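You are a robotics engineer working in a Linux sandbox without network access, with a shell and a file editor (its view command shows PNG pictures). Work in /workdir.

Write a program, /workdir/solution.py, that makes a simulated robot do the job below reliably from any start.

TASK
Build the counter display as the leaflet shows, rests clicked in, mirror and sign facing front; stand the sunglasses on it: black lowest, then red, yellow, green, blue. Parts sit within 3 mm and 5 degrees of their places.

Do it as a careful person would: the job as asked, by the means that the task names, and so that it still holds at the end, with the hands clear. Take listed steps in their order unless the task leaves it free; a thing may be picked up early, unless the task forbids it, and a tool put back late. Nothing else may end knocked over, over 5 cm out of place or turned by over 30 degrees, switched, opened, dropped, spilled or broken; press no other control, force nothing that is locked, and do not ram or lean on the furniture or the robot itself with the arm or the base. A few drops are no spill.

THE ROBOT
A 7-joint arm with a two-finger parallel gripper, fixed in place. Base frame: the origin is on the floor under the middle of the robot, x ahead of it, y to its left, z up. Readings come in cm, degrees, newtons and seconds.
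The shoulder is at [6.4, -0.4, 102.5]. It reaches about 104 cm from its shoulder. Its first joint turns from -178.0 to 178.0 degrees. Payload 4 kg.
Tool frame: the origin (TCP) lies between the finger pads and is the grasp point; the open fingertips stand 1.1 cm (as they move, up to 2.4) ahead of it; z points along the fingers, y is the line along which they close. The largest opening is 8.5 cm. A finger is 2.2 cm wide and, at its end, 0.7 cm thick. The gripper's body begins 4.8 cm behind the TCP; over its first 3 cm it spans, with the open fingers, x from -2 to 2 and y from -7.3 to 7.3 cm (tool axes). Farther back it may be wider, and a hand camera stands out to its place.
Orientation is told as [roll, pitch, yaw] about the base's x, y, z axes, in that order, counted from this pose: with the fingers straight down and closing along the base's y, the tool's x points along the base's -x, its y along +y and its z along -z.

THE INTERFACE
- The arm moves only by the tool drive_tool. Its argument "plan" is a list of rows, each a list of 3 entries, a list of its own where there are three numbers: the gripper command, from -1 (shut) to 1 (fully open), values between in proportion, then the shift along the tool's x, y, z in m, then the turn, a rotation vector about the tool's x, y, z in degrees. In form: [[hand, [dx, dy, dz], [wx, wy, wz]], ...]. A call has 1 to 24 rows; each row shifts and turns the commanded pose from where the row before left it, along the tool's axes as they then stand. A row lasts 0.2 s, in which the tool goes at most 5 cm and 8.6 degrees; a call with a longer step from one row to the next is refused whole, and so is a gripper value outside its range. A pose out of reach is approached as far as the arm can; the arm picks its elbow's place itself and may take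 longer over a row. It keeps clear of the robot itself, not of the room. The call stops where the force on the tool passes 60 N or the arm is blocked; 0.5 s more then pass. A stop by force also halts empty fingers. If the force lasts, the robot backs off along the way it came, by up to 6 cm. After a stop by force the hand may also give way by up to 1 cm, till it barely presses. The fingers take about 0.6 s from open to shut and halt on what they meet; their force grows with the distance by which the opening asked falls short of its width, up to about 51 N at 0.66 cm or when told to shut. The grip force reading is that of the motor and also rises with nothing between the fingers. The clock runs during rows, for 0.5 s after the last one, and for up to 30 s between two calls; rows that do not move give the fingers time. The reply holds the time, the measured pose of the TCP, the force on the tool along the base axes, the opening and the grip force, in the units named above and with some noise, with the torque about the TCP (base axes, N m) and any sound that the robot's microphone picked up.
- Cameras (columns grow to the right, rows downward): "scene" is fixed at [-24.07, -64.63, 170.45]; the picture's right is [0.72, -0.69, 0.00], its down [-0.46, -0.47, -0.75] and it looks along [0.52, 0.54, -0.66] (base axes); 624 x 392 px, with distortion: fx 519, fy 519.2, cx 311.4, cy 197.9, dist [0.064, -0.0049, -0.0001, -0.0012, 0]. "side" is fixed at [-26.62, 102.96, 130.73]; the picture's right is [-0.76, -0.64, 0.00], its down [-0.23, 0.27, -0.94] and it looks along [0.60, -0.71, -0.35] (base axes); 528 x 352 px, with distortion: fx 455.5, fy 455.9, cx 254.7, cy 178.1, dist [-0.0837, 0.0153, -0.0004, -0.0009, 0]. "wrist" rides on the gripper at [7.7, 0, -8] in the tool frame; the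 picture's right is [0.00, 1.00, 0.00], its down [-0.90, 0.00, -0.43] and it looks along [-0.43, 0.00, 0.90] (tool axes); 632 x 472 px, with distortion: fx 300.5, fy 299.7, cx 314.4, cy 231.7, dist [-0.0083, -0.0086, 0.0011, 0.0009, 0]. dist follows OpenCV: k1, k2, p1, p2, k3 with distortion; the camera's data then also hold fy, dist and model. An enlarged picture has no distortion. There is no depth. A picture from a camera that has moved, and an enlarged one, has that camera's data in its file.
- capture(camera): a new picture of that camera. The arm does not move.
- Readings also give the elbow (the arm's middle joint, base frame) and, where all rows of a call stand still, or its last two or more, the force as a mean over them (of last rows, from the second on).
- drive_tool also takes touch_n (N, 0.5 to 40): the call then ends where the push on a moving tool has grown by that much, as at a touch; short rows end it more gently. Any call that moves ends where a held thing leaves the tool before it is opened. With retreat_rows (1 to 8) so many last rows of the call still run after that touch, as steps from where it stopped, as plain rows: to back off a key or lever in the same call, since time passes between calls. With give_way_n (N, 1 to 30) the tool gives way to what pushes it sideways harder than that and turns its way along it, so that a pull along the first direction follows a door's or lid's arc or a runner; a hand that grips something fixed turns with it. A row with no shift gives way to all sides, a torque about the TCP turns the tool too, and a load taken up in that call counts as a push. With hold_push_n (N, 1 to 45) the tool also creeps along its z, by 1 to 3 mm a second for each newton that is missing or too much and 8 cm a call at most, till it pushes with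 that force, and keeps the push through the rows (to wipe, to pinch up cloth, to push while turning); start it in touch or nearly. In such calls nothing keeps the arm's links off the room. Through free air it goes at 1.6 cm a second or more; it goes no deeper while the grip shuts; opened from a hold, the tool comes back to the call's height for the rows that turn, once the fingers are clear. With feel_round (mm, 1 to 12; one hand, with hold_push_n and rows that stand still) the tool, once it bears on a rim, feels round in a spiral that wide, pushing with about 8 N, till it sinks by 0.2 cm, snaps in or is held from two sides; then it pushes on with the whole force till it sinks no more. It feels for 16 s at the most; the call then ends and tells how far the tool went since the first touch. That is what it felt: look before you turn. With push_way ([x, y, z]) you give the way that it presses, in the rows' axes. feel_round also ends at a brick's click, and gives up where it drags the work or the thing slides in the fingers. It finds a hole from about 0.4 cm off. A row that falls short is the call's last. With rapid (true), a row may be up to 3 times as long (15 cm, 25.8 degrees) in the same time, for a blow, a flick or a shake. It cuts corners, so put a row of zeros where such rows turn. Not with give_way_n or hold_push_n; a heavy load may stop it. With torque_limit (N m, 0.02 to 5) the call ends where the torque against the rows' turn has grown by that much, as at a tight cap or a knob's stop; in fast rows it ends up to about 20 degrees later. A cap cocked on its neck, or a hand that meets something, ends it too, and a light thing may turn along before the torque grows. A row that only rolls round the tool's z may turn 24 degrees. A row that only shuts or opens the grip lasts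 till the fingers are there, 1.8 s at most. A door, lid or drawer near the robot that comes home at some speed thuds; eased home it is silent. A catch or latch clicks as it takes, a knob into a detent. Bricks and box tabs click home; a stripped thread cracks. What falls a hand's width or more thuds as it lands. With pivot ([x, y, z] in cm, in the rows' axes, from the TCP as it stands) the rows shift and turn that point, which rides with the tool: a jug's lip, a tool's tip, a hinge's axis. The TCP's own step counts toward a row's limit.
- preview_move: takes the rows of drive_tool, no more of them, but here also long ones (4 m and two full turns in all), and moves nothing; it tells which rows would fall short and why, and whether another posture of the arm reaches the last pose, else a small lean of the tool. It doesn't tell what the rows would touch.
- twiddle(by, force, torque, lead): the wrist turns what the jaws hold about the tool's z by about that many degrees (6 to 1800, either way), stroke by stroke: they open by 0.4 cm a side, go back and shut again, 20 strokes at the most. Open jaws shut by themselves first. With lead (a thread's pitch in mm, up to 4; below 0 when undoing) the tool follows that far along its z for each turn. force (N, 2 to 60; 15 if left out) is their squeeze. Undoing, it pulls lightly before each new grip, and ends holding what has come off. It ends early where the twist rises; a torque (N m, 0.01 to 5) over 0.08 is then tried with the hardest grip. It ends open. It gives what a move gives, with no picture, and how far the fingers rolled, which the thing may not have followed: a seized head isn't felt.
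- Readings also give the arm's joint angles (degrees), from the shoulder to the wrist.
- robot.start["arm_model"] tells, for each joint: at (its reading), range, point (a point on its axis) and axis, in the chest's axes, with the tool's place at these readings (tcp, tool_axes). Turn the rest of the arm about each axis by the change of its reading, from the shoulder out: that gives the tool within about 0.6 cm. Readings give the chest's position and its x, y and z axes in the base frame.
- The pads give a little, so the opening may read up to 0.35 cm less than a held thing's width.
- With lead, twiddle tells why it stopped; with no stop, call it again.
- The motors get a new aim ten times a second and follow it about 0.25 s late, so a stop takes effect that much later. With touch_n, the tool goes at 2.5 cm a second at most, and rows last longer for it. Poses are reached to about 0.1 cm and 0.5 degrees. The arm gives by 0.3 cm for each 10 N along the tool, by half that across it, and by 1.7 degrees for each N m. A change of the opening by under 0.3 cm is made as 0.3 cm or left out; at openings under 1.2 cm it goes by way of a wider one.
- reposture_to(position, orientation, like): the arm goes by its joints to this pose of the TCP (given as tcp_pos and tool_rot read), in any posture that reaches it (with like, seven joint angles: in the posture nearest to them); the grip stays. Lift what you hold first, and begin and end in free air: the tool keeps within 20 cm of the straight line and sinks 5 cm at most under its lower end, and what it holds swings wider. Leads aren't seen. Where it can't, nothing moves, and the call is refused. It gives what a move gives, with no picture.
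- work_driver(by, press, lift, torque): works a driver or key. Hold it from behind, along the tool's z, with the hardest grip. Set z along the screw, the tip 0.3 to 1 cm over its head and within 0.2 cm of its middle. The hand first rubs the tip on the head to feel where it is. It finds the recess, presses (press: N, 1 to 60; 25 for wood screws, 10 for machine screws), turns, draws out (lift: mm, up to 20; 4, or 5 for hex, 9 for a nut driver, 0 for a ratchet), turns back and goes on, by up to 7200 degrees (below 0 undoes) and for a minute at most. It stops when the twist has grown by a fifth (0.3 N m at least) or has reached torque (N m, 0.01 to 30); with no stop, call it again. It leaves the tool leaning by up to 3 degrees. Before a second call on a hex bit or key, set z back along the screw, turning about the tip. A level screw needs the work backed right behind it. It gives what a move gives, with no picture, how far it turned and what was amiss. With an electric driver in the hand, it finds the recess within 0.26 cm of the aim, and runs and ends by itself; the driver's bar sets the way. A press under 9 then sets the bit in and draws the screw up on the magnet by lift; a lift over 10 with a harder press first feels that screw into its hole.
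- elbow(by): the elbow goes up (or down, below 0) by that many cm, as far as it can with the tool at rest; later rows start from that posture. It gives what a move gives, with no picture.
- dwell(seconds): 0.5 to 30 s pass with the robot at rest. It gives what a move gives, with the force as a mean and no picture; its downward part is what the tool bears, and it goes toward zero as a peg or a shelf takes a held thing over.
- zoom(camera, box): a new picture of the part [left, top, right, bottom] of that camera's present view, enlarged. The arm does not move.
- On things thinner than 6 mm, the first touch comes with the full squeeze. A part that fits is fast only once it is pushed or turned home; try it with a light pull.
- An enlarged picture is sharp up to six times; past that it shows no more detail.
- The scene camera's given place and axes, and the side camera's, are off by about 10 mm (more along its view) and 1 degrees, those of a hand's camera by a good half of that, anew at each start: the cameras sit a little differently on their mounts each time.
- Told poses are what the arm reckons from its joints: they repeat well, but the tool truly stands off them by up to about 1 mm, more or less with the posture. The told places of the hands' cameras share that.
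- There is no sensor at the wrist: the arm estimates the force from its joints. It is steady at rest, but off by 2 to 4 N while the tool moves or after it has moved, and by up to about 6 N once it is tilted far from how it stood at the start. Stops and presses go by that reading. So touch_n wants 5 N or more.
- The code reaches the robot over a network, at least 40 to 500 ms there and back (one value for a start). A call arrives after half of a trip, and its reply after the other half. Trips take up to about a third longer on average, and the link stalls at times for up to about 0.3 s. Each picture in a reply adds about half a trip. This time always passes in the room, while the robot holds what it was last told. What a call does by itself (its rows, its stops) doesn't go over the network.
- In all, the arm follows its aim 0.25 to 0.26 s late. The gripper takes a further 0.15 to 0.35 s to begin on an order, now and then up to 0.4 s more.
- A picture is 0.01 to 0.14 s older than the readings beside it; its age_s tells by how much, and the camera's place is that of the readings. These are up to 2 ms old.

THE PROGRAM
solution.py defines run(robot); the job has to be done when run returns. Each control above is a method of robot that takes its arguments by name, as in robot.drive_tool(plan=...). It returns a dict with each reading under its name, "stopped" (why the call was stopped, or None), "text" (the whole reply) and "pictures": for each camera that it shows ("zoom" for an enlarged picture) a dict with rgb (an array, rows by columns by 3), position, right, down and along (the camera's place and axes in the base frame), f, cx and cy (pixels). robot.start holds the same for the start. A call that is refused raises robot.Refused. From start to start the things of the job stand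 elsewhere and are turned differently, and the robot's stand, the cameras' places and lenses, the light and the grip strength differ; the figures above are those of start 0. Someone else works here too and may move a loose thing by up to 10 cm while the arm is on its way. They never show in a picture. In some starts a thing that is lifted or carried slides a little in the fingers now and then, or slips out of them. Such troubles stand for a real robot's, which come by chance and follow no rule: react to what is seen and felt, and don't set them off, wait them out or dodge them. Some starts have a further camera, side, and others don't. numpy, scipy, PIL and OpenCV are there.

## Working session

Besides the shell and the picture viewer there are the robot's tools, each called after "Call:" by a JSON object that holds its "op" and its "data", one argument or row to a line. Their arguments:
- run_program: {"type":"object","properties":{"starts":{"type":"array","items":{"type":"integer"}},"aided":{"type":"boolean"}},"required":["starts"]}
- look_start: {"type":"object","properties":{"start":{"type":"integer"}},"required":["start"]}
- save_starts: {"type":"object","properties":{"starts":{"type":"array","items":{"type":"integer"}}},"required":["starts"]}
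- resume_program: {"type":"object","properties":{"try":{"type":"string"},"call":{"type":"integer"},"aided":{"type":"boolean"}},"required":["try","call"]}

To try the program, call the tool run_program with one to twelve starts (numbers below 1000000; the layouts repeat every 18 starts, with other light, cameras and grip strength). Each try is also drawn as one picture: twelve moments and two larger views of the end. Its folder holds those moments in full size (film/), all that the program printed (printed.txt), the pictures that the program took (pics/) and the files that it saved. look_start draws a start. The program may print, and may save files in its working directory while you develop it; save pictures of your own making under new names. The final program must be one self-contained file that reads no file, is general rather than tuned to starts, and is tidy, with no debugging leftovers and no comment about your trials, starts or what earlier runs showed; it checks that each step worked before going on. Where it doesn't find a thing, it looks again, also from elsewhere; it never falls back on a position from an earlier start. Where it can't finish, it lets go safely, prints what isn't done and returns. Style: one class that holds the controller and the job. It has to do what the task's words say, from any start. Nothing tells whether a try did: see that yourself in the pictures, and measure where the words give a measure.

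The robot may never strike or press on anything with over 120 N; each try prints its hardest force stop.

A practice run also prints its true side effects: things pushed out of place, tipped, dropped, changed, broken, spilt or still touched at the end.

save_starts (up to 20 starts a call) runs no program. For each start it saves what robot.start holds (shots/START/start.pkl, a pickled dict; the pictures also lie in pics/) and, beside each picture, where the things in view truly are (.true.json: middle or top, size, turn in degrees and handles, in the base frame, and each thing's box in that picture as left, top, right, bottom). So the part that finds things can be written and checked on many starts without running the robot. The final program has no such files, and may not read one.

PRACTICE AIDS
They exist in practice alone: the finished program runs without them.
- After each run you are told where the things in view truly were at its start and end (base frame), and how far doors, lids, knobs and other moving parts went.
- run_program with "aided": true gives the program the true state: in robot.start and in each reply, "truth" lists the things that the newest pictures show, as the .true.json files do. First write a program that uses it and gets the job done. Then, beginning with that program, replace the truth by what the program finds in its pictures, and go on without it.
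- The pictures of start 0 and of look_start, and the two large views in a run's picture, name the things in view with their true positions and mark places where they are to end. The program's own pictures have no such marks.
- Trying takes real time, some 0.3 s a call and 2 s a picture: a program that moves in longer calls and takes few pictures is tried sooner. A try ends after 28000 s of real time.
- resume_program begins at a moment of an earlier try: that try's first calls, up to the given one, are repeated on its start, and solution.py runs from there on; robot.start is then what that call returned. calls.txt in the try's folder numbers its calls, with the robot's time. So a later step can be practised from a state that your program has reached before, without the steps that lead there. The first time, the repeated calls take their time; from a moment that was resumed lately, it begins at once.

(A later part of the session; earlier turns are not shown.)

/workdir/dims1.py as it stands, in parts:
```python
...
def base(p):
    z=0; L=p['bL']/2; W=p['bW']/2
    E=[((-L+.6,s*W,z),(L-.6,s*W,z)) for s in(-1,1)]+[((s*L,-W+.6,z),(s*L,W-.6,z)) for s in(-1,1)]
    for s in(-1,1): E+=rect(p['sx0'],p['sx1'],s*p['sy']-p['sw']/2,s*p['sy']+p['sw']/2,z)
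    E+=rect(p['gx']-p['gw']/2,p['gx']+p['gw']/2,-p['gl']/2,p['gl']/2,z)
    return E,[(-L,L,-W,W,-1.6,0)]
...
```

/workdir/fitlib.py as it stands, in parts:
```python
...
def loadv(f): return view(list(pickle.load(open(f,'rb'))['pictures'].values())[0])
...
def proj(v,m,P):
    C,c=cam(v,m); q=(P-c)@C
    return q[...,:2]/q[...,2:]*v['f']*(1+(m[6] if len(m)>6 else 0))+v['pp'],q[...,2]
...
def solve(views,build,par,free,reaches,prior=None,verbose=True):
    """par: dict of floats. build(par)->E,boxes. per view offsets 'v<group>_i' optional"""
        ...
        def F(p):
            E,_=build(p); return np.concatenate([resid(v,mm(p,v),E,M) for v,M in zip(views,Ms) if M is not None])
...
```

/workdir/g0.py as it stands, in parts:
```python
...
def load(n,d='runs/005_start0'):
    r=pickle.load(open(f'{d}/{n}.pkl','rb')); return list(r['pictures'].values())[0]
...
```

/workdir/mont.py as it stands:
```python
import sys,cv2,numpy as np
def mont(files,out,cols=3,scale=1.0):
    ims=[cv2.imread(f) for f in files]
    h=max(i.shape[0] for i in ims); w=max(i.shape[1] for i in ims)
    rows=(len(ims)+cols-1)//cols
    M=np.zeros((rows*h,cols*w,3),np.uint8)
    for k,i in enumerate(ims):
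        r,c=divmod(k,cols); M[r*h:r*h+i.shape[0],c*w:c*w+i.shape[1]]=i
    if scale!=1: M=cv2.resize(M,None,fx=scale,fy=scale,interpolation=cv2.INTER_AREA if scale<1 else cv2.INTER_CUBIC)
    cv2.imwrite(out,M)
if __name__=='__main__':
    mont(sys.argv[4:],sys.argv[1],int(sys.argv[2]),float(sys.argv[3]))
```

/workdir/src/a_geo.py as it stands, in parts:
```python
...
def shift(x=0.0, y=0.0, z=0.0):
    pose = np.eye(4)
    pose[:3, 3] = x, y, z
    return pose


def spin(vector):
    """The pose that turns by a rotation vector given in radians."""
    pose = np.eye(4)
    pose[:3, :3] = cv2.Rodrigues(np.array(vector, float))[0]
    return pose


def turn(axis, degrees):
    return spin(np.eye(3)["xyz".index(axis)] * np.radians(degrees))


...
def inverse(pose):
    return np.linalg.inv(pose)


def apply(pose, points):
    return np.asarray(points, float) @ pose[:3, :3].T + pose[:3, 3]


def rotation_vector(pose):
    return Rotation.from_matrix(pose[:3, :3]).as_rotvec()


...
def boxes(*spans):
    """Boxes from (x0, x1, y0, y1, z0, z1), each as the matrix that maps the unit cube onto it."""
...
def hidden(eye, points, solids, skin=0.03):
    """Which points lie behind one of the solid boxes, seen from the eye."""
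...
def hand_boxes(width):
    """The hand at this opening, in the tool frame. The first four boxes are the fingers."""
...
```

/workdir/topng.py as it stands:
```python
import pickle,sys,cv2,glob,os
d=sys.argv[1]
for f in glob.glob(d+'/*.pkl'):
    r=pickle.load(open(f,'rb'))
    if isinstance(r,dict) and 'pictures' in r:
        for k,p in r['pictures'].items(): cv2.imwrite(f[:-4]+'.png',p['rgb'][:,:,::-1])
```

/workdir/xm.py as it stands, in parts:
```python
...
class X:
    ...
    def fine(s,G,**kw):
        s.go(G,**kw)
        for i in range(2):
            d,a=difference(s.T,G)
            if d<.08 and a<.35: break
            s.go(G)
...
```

Call:
{"op": "resume_program", "data": {
  "try": "runs/010_start0",
  "call": 173
}}

```text
start 0: the program ran to its end; ended at 551 s after 150 calls; force stops 0; side effects: none; picture: runs/012_start0/film.png
truly, at the start (base frame, cm): stepped side middle [50.1, 21.2, 84.3], turned -90.0 degrees; stepped side middle [50.1, -6.2, 84.3], turned -90.0 degrees; display shelf middle [34.8, 35.5, 75.6], turned -90.0 degrees; black display sunglasses middle [53.1, -17.7, 77.3], turned -90.0 degrees; display shelf middle [40.8, 35.5, 75.6], turned -90.0 degrees; red display sunglasses middle [35.1, -17.7, 77.3], turned -90.0 degrees; display shelf middle [46.8, 35.5, 75.6], turned -90.0 degrees; yellow display sunglasses middle [59.1, -17.7, 77.3], turned -90.0 degrees; display shelf middle [52.8, 35.5, 75.6], turned -90.0 degrees; green display sunglasses middle [41.1, -17.7, 77.3], turned -90.0 degrees; display shelf middle [58.8, 35.5, 75.6], turned -90.0 degrees; blue display sunglasses middle [47.1, -17.7, 77.3], turned -90.0 degrees; display mirror middle [64.8, -21.0, 80.5], turned -90.0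 degrees; name sign middle [64.8, 35.5, 76.7], turned -90.0 degrees; nose rest middle [35.3, -30.5, 77.6], turned -90.0 degrees; nose rest middle [41.3, -30.5, 77.6], turned -90.0 degrees
truly, at the end (base frame, cm): stepped side middle [50.9, 17.8, 84.7], turned -89.0 degrees; stepped side middle [51.2, 1.4, 84.7], turned -89.0 degrees; display shelf middle [40.4, 9.5, 78.8], turned -89.0 degrees; black display sunglasses middle [52.3, -15.9, 76.0], turned -80.0 degrees; display shelf middle [45.2, 9.5, 81.6], turned -89.0 degrees; red display sunglasses middle [43.3, 9.2, 78.9], turned -87.0 degrees; display shelf middle [50.1, 9.6, 84.4], turned -89.0 degrees; yellow display sunglasses middle [47.7, 9.5, 83.2], turned -90.0 degrees; display shelf middle [54.8, 9.7, 87.2], turned -89.0 degrees; green display sunglasses middle [49.4, 9.3, 77.4], turned -83.0 degrees; display shelf middle [59.7, 9.7, 90.0], turned -89.0 degrees; blue display sunglasses middle [55.2, 9.5, 77.4], turned -76.0 degrees; display mirror middle [62.6, 7.9, 96.5], turned -95.0 degrees; name sign middle [36.9, 9.4, 77.1], turned -89.0 degrees; nose rest middle [40.3, 9.5, 80.8], turned -89.0 degrees; nose rest middle [45.1, 9.5, 83.6], turned -89.0 degrees
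opped in row 7: the force on the tool changed by as much a']
rel [36.99, 1.79, 80.23] [0.2, 29.8, -90.0] F [1.8, 0.4, 2.6] w 1.19 []
grip [64.22, -21.01, 86.2] [5.9, 0.0, -90.0] F [-6.9, 1.3, 2.8] w 0.35 []
up [64.23, -21.02, 86.2] [5.8, 0.0, -90.0] F [-3.9, 0.9, -3.9] w 0.35 []
up [64.21, -21.16, 86.34] [5.6, 0.9, -90.0] F [-3.8, -1.3, -8.9] w 0.35 []
up [64.27, -21.27, 86.54] [5.6, 1.1, -90.1] F [-2.1, -3.3, -12.1] w 0.35 []
OFF [ 64.78 -21.    90.67] [64.75, -20.99, 91.07] [8.0, -0.1, -89.9] F [0.4, 0.2, 0.3] w 0.29 []
OFF [ 54.73 -21.   110.19] [54.74, -20.95, 109.79] [8.0, 0.0, -89.8] F [1.3, 1.3, 0.1] w 0.29 []
OFF [ 30.  35. 118.] [32.88, 28.94, 117.09] [1.1, 0.5, -134.8] F [0.5, -1.2, -0.3] w 0.29 ['out of reach, approached as far as the arm can: row 15 (row ']
in [61.72, 7.5, 104.35] [8.2, -0.1, -90.0] F [-1.4, 0.6, 1.4] w 0.32 []
in [61.76, 7.48, 103.89] [8.2, -0.1, -90.1] F [-1.7, 1.3, 3.2] w 0.32 []
rel [61.71, 7.56, 103.86] [8.2, -0.1, -89.9] F [1.2, 0.6, 0.9] w 0.99 []
str [63.01, 7.45, 103.81] [8.5, 0.2, -89.9] F [0.1, 0.6, 0.1] w 0.99 []
str [63.4, 7.47, 103.87] [8.5, 0.2, -89.9] F [-1.0, 1.3, 0.6] w 0.99 []
str [63.13, 7.5, 103.85] [8.5, 0.2, -89.9] F [1.4, -0.3, 0.4] w 0.99 []
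grip [53.31, -21.27, 79.45] [-4.1, -0.2, -90.1] F [0.7, -0.2, 1.4] w 0.0 []
in [40.44, 3.89, 83.63] [-0.2, 0.0, -89.8] F [0.7, 0.2, 1.6] w 0.0 []
push [40.89, 3.88, 83.63] [-0.2, 0.0, -89.9] F [-0.1, 0.4, 1.1] w 2.0 []
grip [35.57, -21.27, 79.45] [-3.4, 0.2, -90.5] F [4.1, 1.4, 0.8] w 1.16 []
in [45.35, 3.93, 87.12] [-0.1, 0.3, -90.0] F [0.2, 0.7, 2.0] w 1.13 ['stopped in row 13: the force on the tool changed by as much ']
push [45.78, 3.92, 87.1] [-0.1, 0.2, -90.0] F [0.8, 0.6, 0.9] w 2.03 []
grip [59.65, -21.25, 79.5] [-3.1, -0.2, -90.2] F [5.2, -0.6, 0.4] w 1.13 []
in [50.14, 3.93, 89.86] [0.0, 0.6, -90.1] F [0.5, 0.8, 1.6] w 1.07 ['stopped in row 12: the force on the tool changed by as much ']
push [50.67, 3.93, 89.83] [-0.1, 0.0, -90.1] F [-0.9, 0.5, 0.1] w 2.0 []
grip [41.68, -21.3, 79.59] [-3.3, 0.0, -90.0] F [4.7, 0.6, -0.2] w 1.16 []
in [54.96, 3.89, 92.93] [0.1, 0.4, -89.7] F [1.3, -0.5, 0.8] w 1.13 ['stopped in row 11: the force on the tool changed by as much ']
push [55.44, 3.92, 92.96] [0.1, -0.3, -89.7] F [-0.5, 0.4, 0.5] w 1.97 []
grip [47.63, -21.24, 79.52] [-3.6, -0.4, -90.0] F [4.4, -1.1, 0.6] w 1.13 []
in [58.06, 3.91, 94.68] [20.0, -0.1, -90.0] F [0.6, 0.2, 2.2] w 1.13 []
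push [59.81, 3.95, 94.77] [20.0, -0.1, -90.0] F [-1.4, 2.7, 1.5] w 1.91 []
```

```bash
cd /workdir && head -12 runs/012_start0/printed.txt | cut -c1-200; python3 topng.py runs/012_start0 && cd runs/012_start0 && python3 ../../mont.py ../../v/a.png 4 0.62 n0.png n3.png n4.png sg0.png m3.png m4.png m5.png m7.png g0.png gl0.png gl1.png gl2.png h0.png h4.png h5.png sc.png
```

```text
at [64.48, 29.78, 78.94] [10.3, 29.6, -84.8] F [1.5, 0.9, 3.0] w 1.88 []
grip [64.4, 29.77, 78.94] [9.7, 29.7, -85.3] F [0.8, 1.1, 3.6] w 0.32 []
up [64.4, 29.86, 79.3] [9.7, 28.7, -85.3] F [1.9, 3.0, -3.7] w 0.32 []
up [64.39, 29.9, 79.7] [9.8, 28.6, -85.0] F [2.2, 3.9, -4.6] w 0.29 []
up [64.44, 29.71, 80.49] [10.4, 29.6, -84.8] F [0.9, 1.3, 1.5] w 0.29 []
in [37.04, 1.74, 80.22] [0.2, 29.8, -90.0] F [1.6, 0.6, 4.1] w 0.29 ['stopped in row 7: the force on the tool changed by as much a']
rel [36.99, 1.79, 80.23] [0.2, 29.8, -90.0] F [1.8, 0.4, 2.6] w 1.19 []
grip [64.22, -21.01, 86.2] [5.9, 0.0, -90.0] F [-6.9, 1.3, 2.8] w 0.35 []
up [64.23, -21.02, 86.2] [5.8, 0.0, -90.0] F [-3.9, 0.9, -3.9] w 0.35 []
up [64.21, -21.16, 86.34] [5.6, 0.9, -90.0] F [-3.8, -1.3, -8.9] w 0.35 []
up [64.27, -21.27, 86.54] [5.6, 1.1, -90.1] F [-2.1, -3.3, -12.1] w 0.35 []
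OFF [ 64.78 -21.    90.67] [64.75, -20.99, 91.07] [8.0, -0.1, -89.9] F [0.4, 0.2, 0.3] w 0.29 []
```

View /workdir/v/a.png

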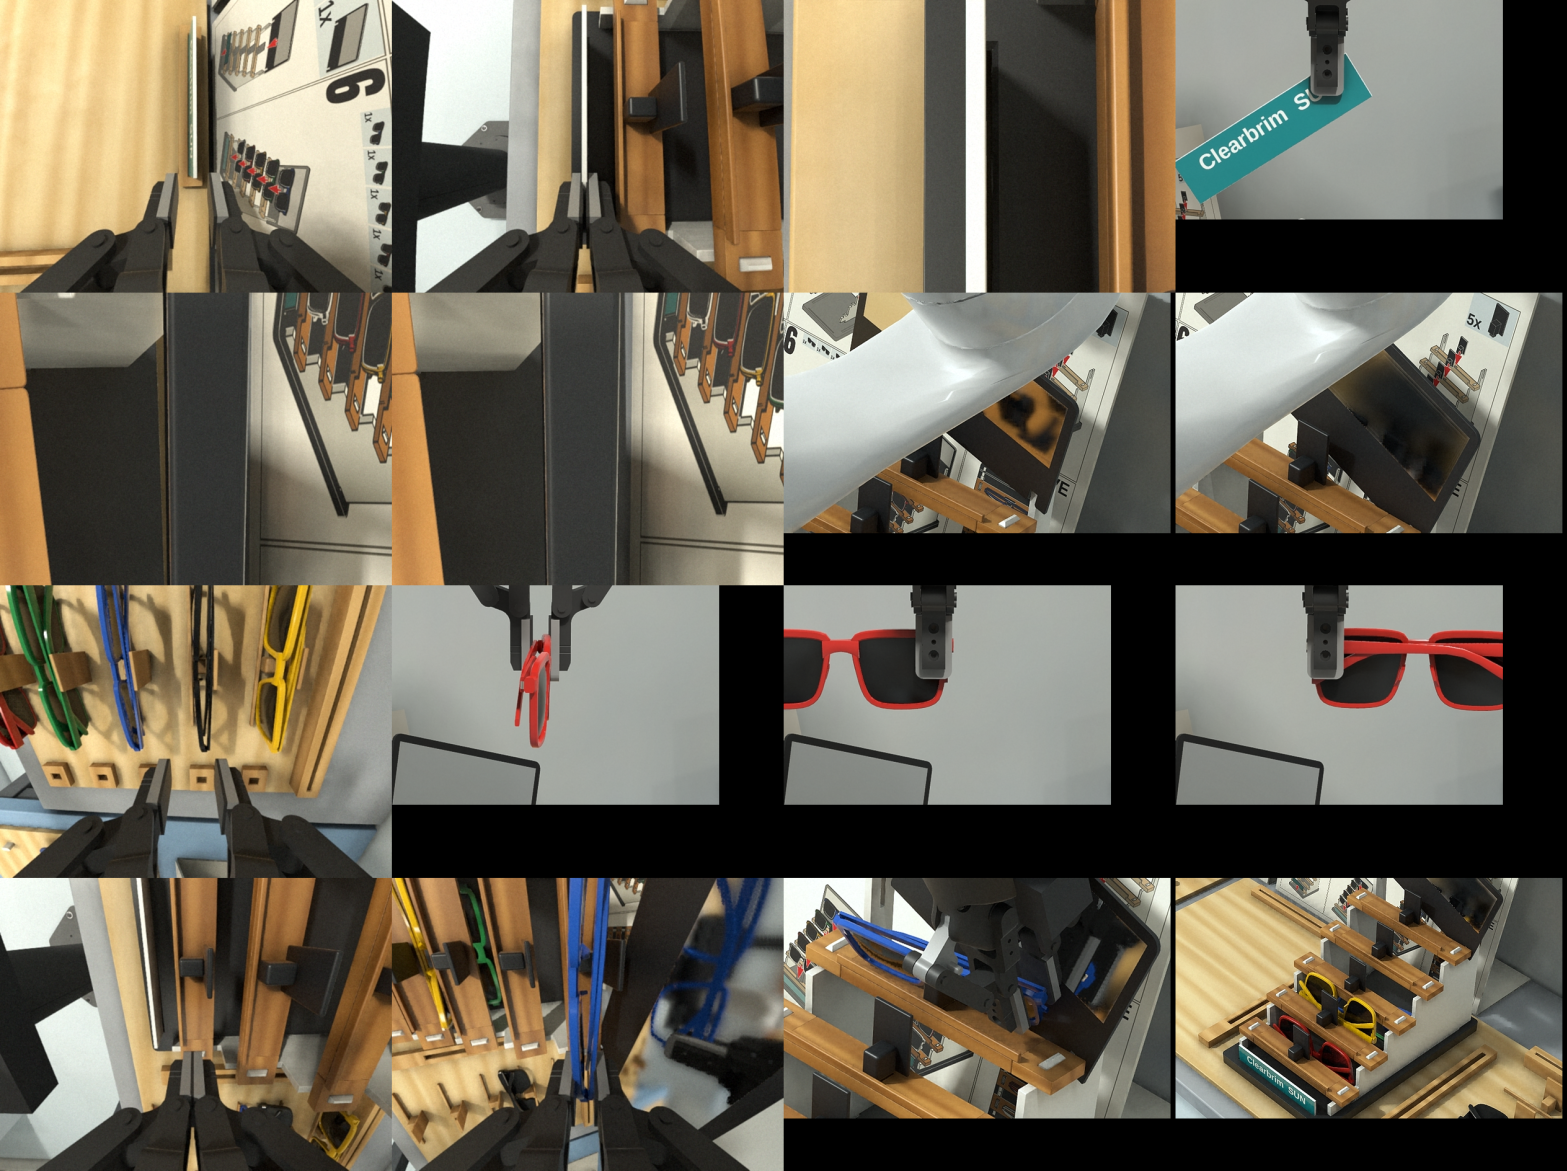

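```bash
cd /workdir && cat > /tmp/t.py <<'E'
import sys; sys.path.insert(0,'/workdir')
from fitlib import *
m=np.array([.066,-.153,.571,.05,.311,.204])
ims=[]
for n in 'm0 m1 m2 g0'.split():
    v=loadv('runs/012_start0/%s.pkl'%n); im=v['rgb'][:,:,::-1].copy()
    P=[(35.3+6*k,-30.5,75.8) for k in range(5)]+[(35.1+6*k,-17.7+s*6.8,79) for k in range(5) for s in(-1,1)]+[(50.3+a*14.5,7.5+b*9.5,76.5) for a in(-1,1) for b in(-1,1)]+[(64.8,-21+s*9.5,76) for s in(-1,1)]+[(50.7+a*10,7.5+b*13.7,76.1) for a in(-1,1) for b in(-1,1)]
    uv,z=proj(v,m,np.array(P))
    for p,d in zip(uv,z):
        if d>0: cv2.circle(im,(int(p[0]),int(p[1])),3,(255,0,255),-1)
    ims.append(im)
cv2.imwrite('v/a.png',np.vstack([np.hstack(ims[:2]),np.hstack(ims[2:])]))
E
python3 /tmp/t.py; sed -n 174,215p runs/012_start0/calls.txt | cut -c1-110 | head -8
```

```text
174 311.7 s drive_tool
175 313.8 s drive_tool
176 316.2 s drive_tool
177 316.2 s capture
178 317.9 s drive_tool
179 319.4 s drive_tool
180 321.0 s drive_tool
181 322.6 s drive_tool
```

View /workdir/v/a.png

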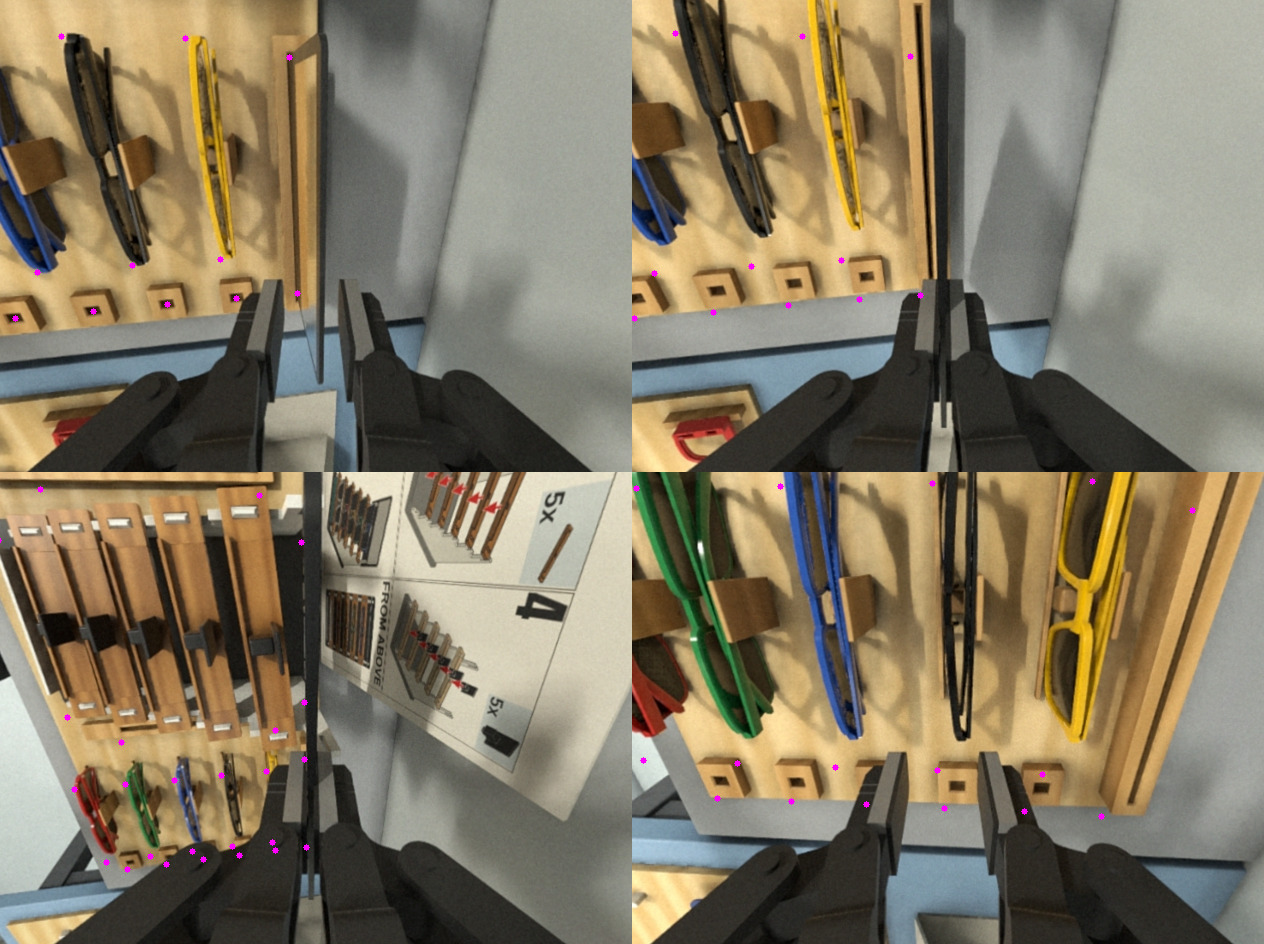

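```bash
cd /workdir
python3 - <<'E'
import pickle,cv2,numpy as np
o=[]
for n,(a,b) in zip(('gl1','gl2','gl0'),((0,290),(200,528),(150,290))):
    d=pickle.load(open(f'runs/012_start0/{n}.pkl','rb')); p=d['pictures']['zoom']
    print(p['rgb'].shape,p['f'],p['cx'],p['cy'],p['position'],p['along'],np.round(d['T'][:3,3],2))
    im=cv2.resize(p['rgb'][50:290,a:b,::-1],None,fx=2.2,fy=2.2,interpolation=cv2.INTER_CUBIC); o.append(im)
cv2.imwrite('v/a.png',np.hstack(o))
E
```

```text
(354, 528, 3) 2296.1 251.9 610.3 [-26.62 102.96 130.73] [ 0.6033 -0.715  -0.3534] [ 30.03  35.01 118.01]
(354, 528, 3) 2296.1 251.9 610.3 [-26.62 102.96 130.73] [ 0.6033 -0.715  -0.3534] [ 30.04  35.   118.01]
(354, 528, 3) 2296.1 251.9 610.3 [-26.62 102.96 130.73] [ 0.6033 -0.715  -0.3534] [ 30.14  35.02 117.75]
```

View /workdir/v/a.png

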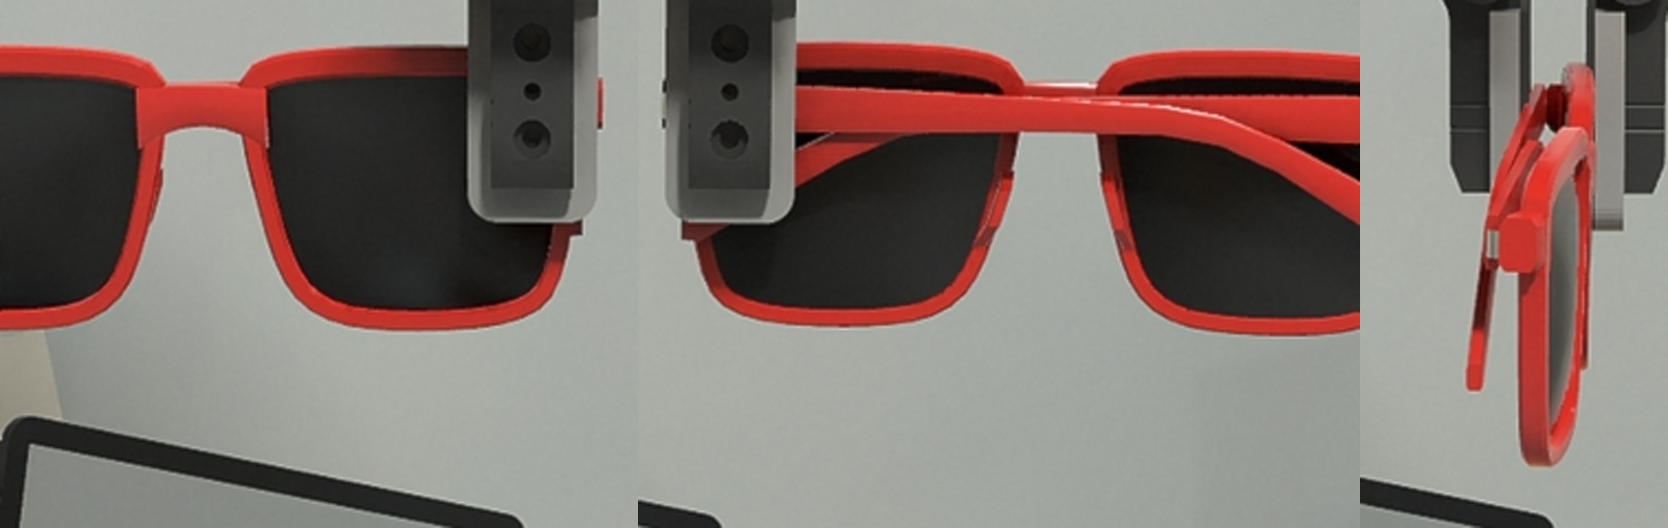

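```bash
cd /workdir/src && cat > b_parts.py <<'E'


# ---------------------------------------------------------------------------- the kit

STEP_RUN, STEP_RISE = 4.8, 2.8
BASE_HEIGHT = 1.6
GLASSES_ORDER = ("black", "red", "yellow", "green", "blue")


def chain(points):
    points = np.array(points, float)
    return np.stack([points[:-1], points[1:]], 1)


def rectangle(x0, x1, y0, y1, z):
    return chain([(x0, y0, z), (x1, y0, z), (x1, y1, z), (x0, y1, z), (x0, y0, z)])


def box_edges(x0, x1, y0, y1, z0, z1):
    uprights = [((x, y, z0), (x, y, z1)) for x in (x0, x1) for y in (y0, y1)]
    return np.concatenate([rectangle(x0, x1, y0, y1, z0), rectangle(x0, x1, y0, y1, z1), uprights])


def plate_edges(outline, axis, half):
    """The edges of a plate with this outline, whose thickness runs along the given axis."""
    faces = [np.insert(np.array(outline, float), axis, depth, axis=1) for depth in (-half, half)]
    return np.concatenate([chain(face) for face in faces] + [np.stack(faces, 1)])


def mirrored(outline):
    """A closed outline from its half at positive y."""
    return outline + [(-y, z) for y, z in outline[::-1]] + outline[:1]


def model(solids, edges, **more):
    return Record(solids=boxes(*solids), edges=np.concatenate(edges), **more)


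def base_model():
    rim = [np.array([((-13.9, y, z), (13.9, y, z)), ((x, -8.9, z), (x, 8.9, z))])
           for x, y in ((-14.5, -9.5), (14.5, 9.5)) for z in (0, -BASE_HEIGHT)]
    slots = [rectangle(-8.66, 11.66, y - 0.44, y + 0.44, 0) for y in (-8.2, 8.2)]
    slots.append(rectangle(-13.69, -13.11, -7.18, 7.18, 0))
    return model([(-14.5, 14.5, -9.5, 9.5, -BASE_HEIGHT, 0)], rim + slots)


def side_model():
    outline, solids = [(-9.4, 0), (-9.4, 1.1), (-13, 1.1)], [(-9.4, 10.6, -0.3, 0.3, 0, 1.2)]
    for step in range(5):
        x, z = -13 + STEP_RUN * step, 2.7 + STEP_RISE * step
        outline += [(x, z), (x + 1.6, z), (x + 1.6, z + 0.85), (x + 1.72, z + 0.97),
                    (x + 3.08, z + 0.97), (x + 3.2, z + 0.85), (x + 3.2, z), (x + STEP_RUN, z)]
        solids += [(x, 13, -0.3, 0.3, 1.1, z), (x + 1.6, x + 3.2, -0.3, 0.3, z - 0.1, z + 0.85)]
    outline += [(11, 18.6), (11.82, 18.6), (11.82, 16.2), (12.18, 16.2), (12.18, 18.6),
                (13, 18.6), (13, 1.1), (10.6, 1.1), (10.6, 0), (-9.4, 0)]
    solids.append((11, 13, -0.3, 0.3, 1.1, 18.6))
    return model(solids, [plate_edges(outline, 1, 0.3)])


def shelf_model():
    board, lip = (-1.5, 1.5, -9.5, 9.5, 0, 0.9), (-1.5, -1.24, -7, 7, 0.9, 1.5)
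    holes = [rectangle(-0.83, 0.83, y - 0.35, y + 0.35, 0.9) for y in (-8.2, 8.2)]
    holes.append(rectangle(-0.6, 0.4, -0.45, 0.45, 0.9))
    return model([board, lip], [box_edges(*board), rectangle(*lip[:4], 1.5)] + holes)


def rest_model():
    pieces = [(0.7, 1, -1.4, 1.4, 0, 4.2), (-1, 0.7, -0.6, 0.6, 0, 1.9),
              (-0.48, 0.48, -0.4, 0.4, -0.7, 0)]
    return model(pieces, [box_edges(*piece) for piece in pieces])


def sign_model():
    plate = (-0.15, 0.15, -7, 7, 0, 3.4)
    return model([plate], [box_edges(*plate)])


def mirror_model():
    outline = mirrored([(7.82, 0), (7.82, 1), (8.58, 1), (8.58, 0), (9.5, 0), (9.5, 10.2),
                        (9.27, 10.77), (8.7, 11)])
    return model([(-0.15, 0.15, -9.5, 9.5, 0, 11)], [plate_edges(outline, 0, 0.15)])


def glasses_model():
    outline = np.array(mirrored([
        (0, 3.5), (0.62, 3.35), (0.9, 2.2), (1.33, 0.85), (1.85, 0.26), (2.7, 0.03), (4.2, 0),
        (5.45, 0.2), (6.0, 0.62), (6.3, 1.55), (6.45, 3.45), (6.8, 3.45), (6.8, 4.25),
        (6.4, 4.25), (6.1, 4.6), (5.1, 4.8), (3.3, 4.82), (1.5, 4.77), (0.9, 4.6), (0.65, 4.2),
        (0, 4.2)]))
    frame = plate_edges(outline, 0, 0.2)
    frame[..., 0] += 0.012 * frame[..., 1] ** 2 - 0.35
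    lenses = [(-0.5, -0.15, 1.1 * s, 3.8 * s, 0.2, 4.7) for s in (-1, 1)]
    lenses += [(-0.25, 0.1, 3.8 * s, 6.1 * s, 0.4, 4.6) for s in (-1, 1)]
    return model(lenses + [(0.1, 0.55, -6.7, 6.7, 3.4, 4.1)], [frame])


def board_model():
    """The tray that the kit comes on, with its holders; the origin is under the base."""
    holders = [(-10.9, 11.7, y - 1.3, y + 1.3, 0, 1.2) for y in (-13.7, 13.7)]
    holders += [(13.4, 15.6, 20, 36, 0, 1.2), (13.4, 15.6, -39, -18, 0, 1.2)]
    for x in range(-15, 10, 6):
        holders += [(x - 1.4, x + 1.4, -39.4, -36.6, 0, 0.9),
                    (x + 0.6, x + 0.9, -26.6, -23.8, 0, 4.2)]
    tray = (-18, 17, -40, 40, -1.2, 0)
    return model(holders + [tray], [box_edges(*piece) for piece in holders + [tray]])


MODELS = {"base": base_model(), "board": board_model(), "side": side_model(),
          "shelf": shelf_model(), "rest": rest_model(), "sign": sign_model(),
          "mirror": mirror_model(), "glasses": glasses_model()}
E
cat > c_vis.py <<'E'


# ---------------------------------------------------------------------------- vision


def camera_pose(picture):
    axes = np.array([picture["right"], picture["down"], picture["along"]]).T
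    pose = shift(*picture["position"])
    pose[:3, :3] = Rotation.from_matrix(axes).as_matrix()
    return pose


def make_view(picture, hand):
    """A pinhole picture, ready for measuring; hand holds the boxes of the hand in front of it."""
    told = camera_pose(picture)
    colour = cv2.GaussianBlur(np.log(picture["rgb"].astype(np.float32) + 20), (0, 0), 0.8)
    return Record(rgb=picture["rgb"], colour=colour, told=told, pose=told, f=picture["f"],
                  centre=np.array([picture["cx"], picture["cy"]]), hand=hand)


def project(view, points):
    """Pixels and depths of points."""
    local = (points - view.pose[:3, 3]) @ view.pose[:3, :3]
    depth = np.maximum(local[..., 2], 0.1)
    return local[..., :2] / depth[..., None] * view.f + view.centre, depth


def in_picture(view, pixels, border=3):
    size = np.array(view.colour.shape[1::-1])
    return ((pixels > border) & (pixels < size - 1 - border)).all(-1)


def edge_samples(view, shape, pose, solids, spacing=6):
    """Points on the visible edges of a shape, in its frame, with their edges' directions."""
    ends, depth = project(view, apply(pose, shape.edges))
    length = np.linalg.norm(ends[:, 1] - ends[:, 0], axis=1)
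    counts = np.where((length > 5) & (depth > 1).any(1), np.clip(length / spacing, 1, 250), 0)
    counts = counts.astype(int)
    edge = np.repeat(np.arange(len(counts)), counts)
    share = (np.arange(len(edge)) - np.repeat(np.cumsum(counts) - counts, counts) + 0.5)
    way = shape.edges[edge, 1] - shape.edges[edge, 0]
    points = shape.edges[edge, 0] + way * (share / counts[edge])[:, None]
    world = apply(pose, points)
    pixels, depth = project(view, world)
    seen = in_picture(view, pixels) & (depth > 3)
    solids = np.concatenate([solids, pose @ shape.solids, view.hand])
    seen[seen] = ~hidden(view.pose[:3, 3], world[seen], solids)
    return points[seen], way[seen] / np.linalg.norm(way[seen], axis=1, keepdims=True)


def edge_candidates(view, shape, pose, solids, reach):
    """For points on a shape's edges, the picture's edges within reach of them."""
    points, ways = edge_samples(view, shape, pose, solids)
    if not len(points):
        return None
    pixels, depth = project(view, apply(pose, points))
    along = project(view, apply(pose, points + 0.01 * ways))[0] - pixels
    along /= np.maximum(np.linalg.norm(along, axis=1, keepdims=True), 1e-9)
    across = along[:, ::-1] * (-1, 1)
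    span = int(np.clip(reach * view.f / np.median(depth), 3, 60)) + 2
    steps = np.arange(-span, span + 1)
    line = pixels[:, None] + steps[:, None] * across[:, None]
    profile = sum(cv2.remap(view.colour, (line + offset * along[:, None]).astype(np.float32), None,
                            cv2.INTER_LINEAR, borderMode=cv2.BORDER_REPLICATE)
                  for offset in (-2.4, -1.2, 0, 1.2, 2.4)) / 5
    slope = np.linalg.norm(profile[:, 2:] - profile[:, :-2], axis=2) / 2
    before, here, after = slope[:, :-2], slope[:, 1:-1], slope[:, 2:]
    floor = max(0.012, 2.2 * np.percentile(slope, 35))
    peak = (here > before) & (here >= after) & (here > floor)
    offsets = steps[2:-2] + 0.5 * (before - after) / np.minimum(before - 2 * here + after, -1e-9)
    strength = np.where(peak, np.clip((here - floor) / 0.08, 0.05, 1) ** 0.7, 0)
    return Record(view=view, points=points, pixels=pixels, across=across, strength=strength,
                  offsets=np.where(peak, offsets, 0), scale=depth / view.f)


def edge_pull(found, pose, blur):
    """Normal equations for a small move of the shape (first six) and of the camera (last six),
    and for each edge point how well an edge of the picture bears it out."""
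    view = found.view
    world = apply(pose, found.points)
    pixels, depth = project(view, world)
    miss = found.offsets - ((pixels - found.pixels) * found.across).sum(1)[:, None]
    sigma = np.maximum(blur / found.scale, 0.9)[:, None]
    share = found.strength * np.exp(-0.5 * (miss / sigma) ** 2)
    share /= share.sum(1, keepdims=True) + 0.12
    weight = share.sum(1)
    normal = np.c_[found.across, -((pixels - view.centre) * found.across).sum(1) / view.f]
    own = normal @ view.pose[:3, :3].T @ pose[:3, :3]
    local = (world - view.pose[:3, 3]) @ view.pose[:3, :3]
    slopes = np.c_[own, np.cross(found.points, own), -normal, -np.cross(local, normal)]
    trust = 1 / (0.05 ** 2 + found.scale ** 2)
    pull = (share * miss).sum(1) * depth / view.f
    return slopes.T @ (slopes * (weight * trust)[:, None]), slopes.T @ (pull * trust), weight


def twist(vector):
    return shift(*vector[:3]) @ spin(vector[3:])


def untwist(pose):
    return np.r_[pose[:3, 3], rotation_vector(pose)]


def stiffness(play):
    """The information matrix of a guess that may be off by so many cm and degrees."""
    return np.diag(1 / np.r_[play[:3], np.radians(play[3:])] ** 2)


def fit(views, shape, guess, prior, solids, reach=0.4):
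    """The pose near the guess at which the shape's edges lie on those of the pictures.
    Gives the pose, the share of visible edge that was found, and how much edge was visible."""
    pose, weights = guess, np.zeros(0)
    for distance in (reach, min(reach, max(reach / 2.5, 0.2)), 0.1):
        found = [edge_candidates(view, shape, pose, solids, distance) for view in views]
        found = [item for item in found if item]
        if not found:
            return Record(pose=guess, support=0.0, count=0, information=prior)
        for blur in np.geomspace(distance / 2, distance / 5, 6):
            pulls = [edge_pull(item, pose, blur) for item in found]
            information = prior + sum(pull[0][:6, :6] for pull in pulls)
            push = sum(pull[1][:6] for pull in pulls) - prior @ untwist(inverse(guess) @ pose)
            pose = pose @ twist(np.linalg.solve(information, push))
        weights = np.concatenate([pull[2] for pull in pulls])
    return Record(pose=pose, support=weights.mean(), count=len(weights), information=information)
E
cd /workdir && cat > dv.py <<'E'
"""dev helpers"""
import pickle,sys,json,glob
exec(''.join(open('/workdir/src/'+f).read() for f in ('a_geo.py','b_parts.py','c_vis.py')))
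np.set_printoptions(precision=2,suppress=True,linewidth=170)
M0=twist(np.r_[.066,-.153,.571,np.radians([.05,.311,.204])])
def oldview(f,mount=M0):
    d=pickle.load(open(f,'rb')); p=dict(list(d['pictures'].values())[0])
    if 'dist' in p:
        K=np.array([[p['f'],0,p['cx']],[0,p['fy'],p['cy']],[0,0,1]]); K2=K.copy(); K2[1,1]=p['f']
        p['rgb']=cv2.undistort(p['rgb'],K,np.array(p['dist'],float),None,K2)
    c=camera_pose(p); m=shift(7.7,0,-8.05); m[:3,:3]=np.array([[0,1,0],[-0.903,0,-0.43],[-0.43,0,0.903]]).T
    T=d['T'] if 'T' in d else c@inverse(m)
    v=make_view(p,T@hand_boxes(d.get('w',8.5))[:13]); v.pose=v.told@mount; return v
def draw(v,items,extra=None,im=None,col=(255,0,255)):
    im=v.rgb[:,:,::-1].copy() if im is None else im
    S=np.concatenate([p@m.solids for m,p in items]+([extra] if extra is not None else []))
    for m,p in items:
        P,_=edge_samples(v,m,p,S,4)
        for q in project(v,apply(p,P))[0]: cv2.circle(im,tuple(int(round(a*16)) for a in q),11,col,-1,cv2.LINE_AA,4)
    return im
def sheet(ims,cols,scale=1,out='/workdir/v/a.png'):
    ims=[cv2.resize(i,(int(632*scale),int(472*scale)),interpolation=cv2.INTER_AREA) for i in ims]
    ims+=[ims[0]*0]*(-len(ims)%cols)
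    cv2.imwrite(out,np.vstack([np.hstack(ims[i:i+cols]) for i in range(0,len(ims),cols)]))
def P6(T): return '[%.2f %.2f %.2f | %.2f %.2f %.2f]'%(*T[:3,3],*Rotation.from_matrix(T[:3,:3]).as_euler('xyz',degrees=True))
E
cat > /tmp/t.py <<'E'
exec(open('/workdir/dv.py').read())
K=shift(50.3,7.5,75.05); M=MODELS
items=[(M['board'],K),(M['base'],K@shift(0,0,1.6))]+[(M['side'],K@shift(-.2,s*13.7,.1)) for s in(-1,1)]+[(M['shelf'],K@shift(-15.5+6*k,28,0)) for k in range(5)]+[(M['rest'],K@shift(-15+6*k,-38,.9)) for k in range(5)]+[(M['glasses'],K@shift(-15.35+6*k,-25.2,0)@turn('y',4)) for k in range(5)]+[(M['sign'],K@shift(14.5,28,.1)),(M['mirror'],K@shift(14.5,-28.5,.1))]
V=[oldview('runs/005_start0/%s.pkl'%n) for n in 'gB0 gD0 gD rC shA'.split()]+[oldview('runs/012_start0/m0.pkl')]
sheet([draw(v,items) for v in V],3,.9)
E
python3 /tmp/t.py
```

```text
(no output)
```

View /workdir/v/a.png

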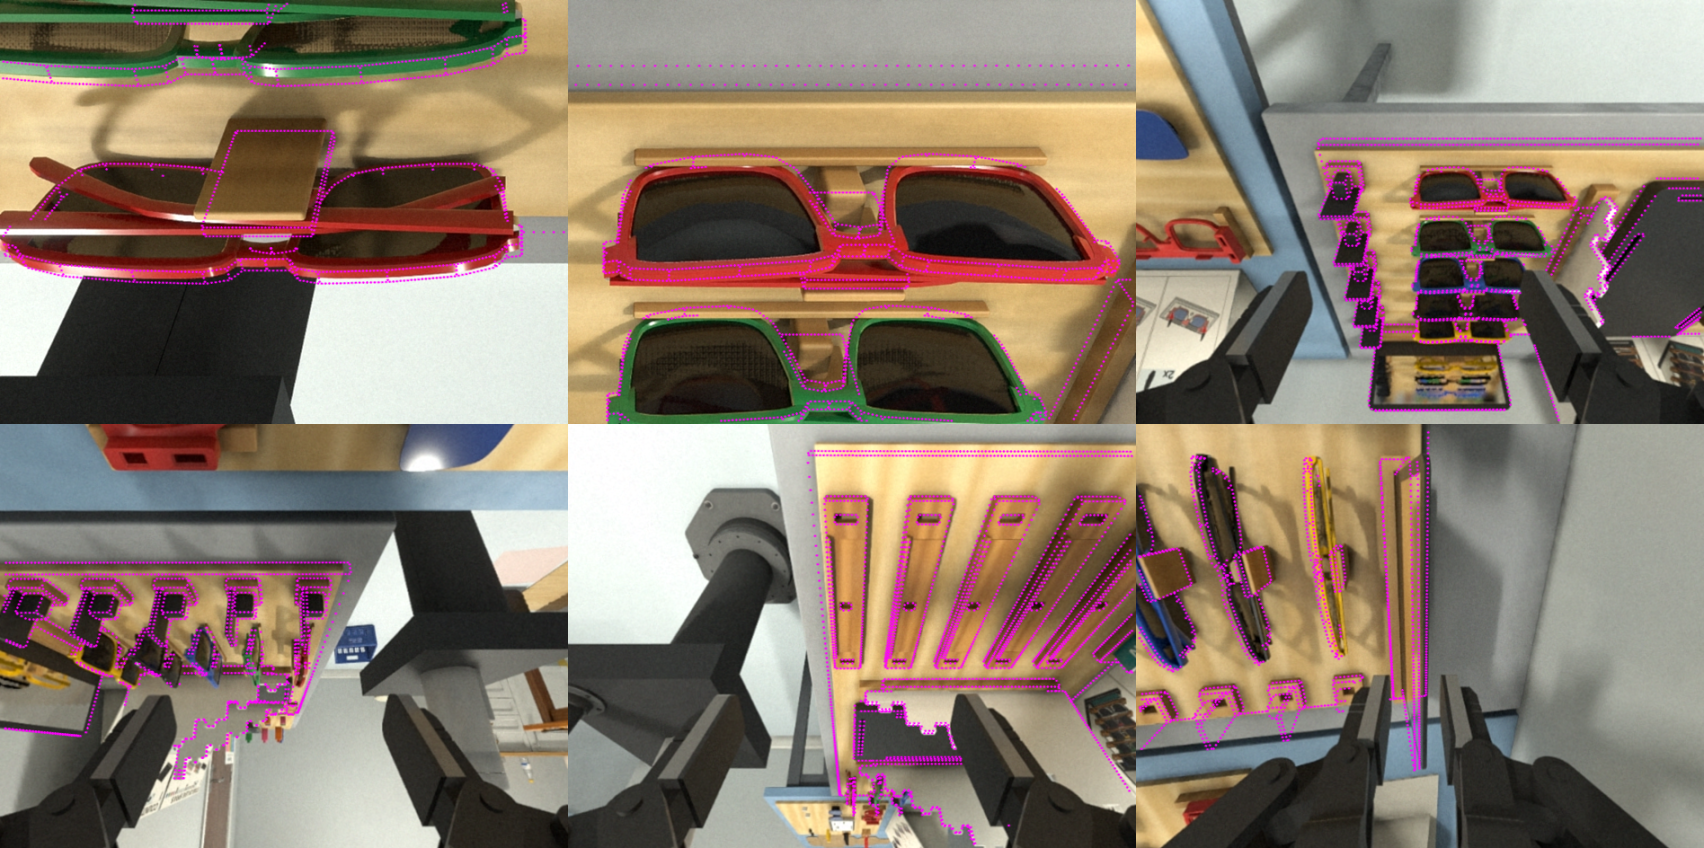

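```bash
cd /workdir && cat > dims3.py <<'E'
exec(open('/workdir/dv.py').read())
import fitlib as F
def conv(items):
    E=[];B=[]
    for m,p in items:
        E.append(apply(p,m.edges))
        for s in m.solids:
            h=np.diag(s)[:3]; B.append((p[:3,:3],p[:3,3],s[:3,3]-h,s[:3,3]+h))
    return np.concatenate(E),B
def board(p):
    H=[(p['sx0'],p['sx1'],y-p['sw'],y+p['sw'],0,p['sh']) for y in(-13.7,13.7)]
    H+=[(p['nx']-p['nw'],p['nx']+p['nw'],28-p['nl'],28+p['nl'],0,p['sh']),(p['nx']-p['nw'],p['nx']+p['nw'],-28.5-p['ml'],-28.5+p['ml'],0,p['sh'])]
    for x in range(-15,10,6):
        H+=[(x+p['rx']-p['rw'],x+p['rx']+p['rw'],-38-p['rl'],-38+p['rl'],0,p['rh']),(x+p['px0'],x+p['px1'],-25.2-p['pl'],-25.2+p['pl'],0,p['ph']),
            (x+p['ax0'],x+p['ax1'],-25.2-p['al'],-25.2+p['al'],0,p['ah']),(x+p['kx0'],x+p['px0'],-25.2-p['kl'],-25.2+p['kl'],0,p['kh'])]
    H+=[(p['tx0'],p['tx1'],p['ty0'],p['ty1'],-p['tt'],0)]
    return model(H,[box_edges(*h) for h in H])
def rest(p):
    P=[(p['Rp0'],p['Rp1'],-p['Rpw'],p['Rpw'],0,p['Rph']),(p['Rk0'],p['Rp0'],-p['Rkw'],p['Rkw'],0,p['Rkh'])]
    return model(P,[box_edges(*h) for h in P])
def items(p):
    K=shift(p['kx'],p['ky'],p['kz']); M=MODELS
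    return [(board(p),K),(M['base'],K@shift(p['bx'],p['by'],p['bz']))]+[(M['side'],K@shift(p['sx'],s*13.7,.1)@turn('x',p['sr%d'%(s+1)])) for s in(-1,1)]+[(M['shelf'],K@shift(p['hx']+6*k,28,0)) for k in range(5)]+[(rest(p),K@shift(-15+p['rx']+6*k,-38,p['rh'])) for k in range(5)]+[(M['glasses'],K@shift(p['gx']+6*k,-25.2+p['gy'],p['gz'])@turn('y',p['gr'])) for k in range(5)]+[(M['sign'],K@shift(p['nx'],28,.1)),(M['mirror'],K@shift(p['nx'],-28.5,.1)@turn('y',p['mr']))]
par=dict(kx=50.3,ky=7.5,kz=75.05,bx=0,by=0,bz=1.6,sx=-.2,sr0=0,sr2=-.3,hx=-15.5,gx=-15.2,gy=0,gz=0,gr=4,mr=0,sx0=-10.9,sx1=11.7,sw=1.1,sh=1.2,nx=14.5,nw=1,nl=7.9,ml=10.4,rx=0,rw=1.3,rl=1.3,rh=.9,px0=.85,px1=1.15,pl=1.4,ph=4.2,
 ax0=-1.3,ax1=-1.0,al=6,ah=.5,kx0=-.8,kl=.55,kh=1.9,tx0=-17,tx1=17,ty0=-39.8,ty1=40.3,tt=1.0,Rp0=.7,Rp1=1,Rpw=1.4,Rph=4.2,Rk0=-1,Rkw=.6,Rkh=1.9,m0=.066,m1=-.153,m2=.571,m3=.05,m4=.311,m5=.204)
d='runs/005_start0/'; V=[]
for f in sorted(glob.glob(d+'*.pkl'))+['runs/003_start0/%s.pkl'%n for n in('top','left','right')]:
    v=F.loadv(f); v['n']=f.split('/')[-1][:-4]; v['g']=v['n'].rstrip('012345'); V.append(v)
prior={}
for g in sorted({v['g'] for v in V}):
    for i in range(3): k='%s_%d'%(g,i); par[k]=0; prior[k]=.03
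free=list(par)
for k in free: prior.setdefault(k,.5)
for k in('gr','mr','sr0','sr2'): prior[k]=3
par,sd,mm=F.solve(V,lambda p:conv(items(p)),par,free,[.5,.4,.3,.25,.2,.15,.12,.1,.08],prior,verbose=False)
print(', '.join('%s=%.2f'%(k,par[k]) for k in sd if '_' not in k)); json.dump(par,open('par3.json','w'))
E,B=conv(items(par)); sheet([F.draw(v,mm(par,v),E,B) for v in V if v['n'] in('gB0','gD0','rC0','rC1','gD1','mC0')],3,.9)
E
time python3 dims3.py
```

```text
kx=50.34, ky=7.54, kz=75.14, bx=0.03, by=-0.02, bz=1.62, sx=-0.16, sr0=-0.04, sr2=-0.18, hx=-15.45, gx=-15.31, gy=-0.02, gz=0.05, gr=4.43, mr=0.32, sx0=-10.87, sx1=12.01, sw=1.10, sh=1.18, nx=14.52, nw=1.24, nl=7.89, ml=10.34, rx=0.05, rw=1.39, rl=1.59, rh=0.96, px0=1.03, px1=1.03, pl=1.38, ph=4.16, ax0=-1.36, ax1=-1.02, al=6.01, ah=0.58, kx0=-0.66, kl=0.53, kh=1.84, tx0=-17.45, tx1=16.93, ty0=-39.56, ty1=40.52, tt=0.01, Rp0=0.71, Rp1=1.00, Rpw=1.34, Rph=4.14, Rk0=-0.85, Rkw=0.56, Rkh=1.73, m0=0.12, m1=-0.10, m2=0.50, m3=-0.02, m4=0.28, m5=0.19
real	0m11.527s
user	0m12.926s
sys	0m0.298s
```

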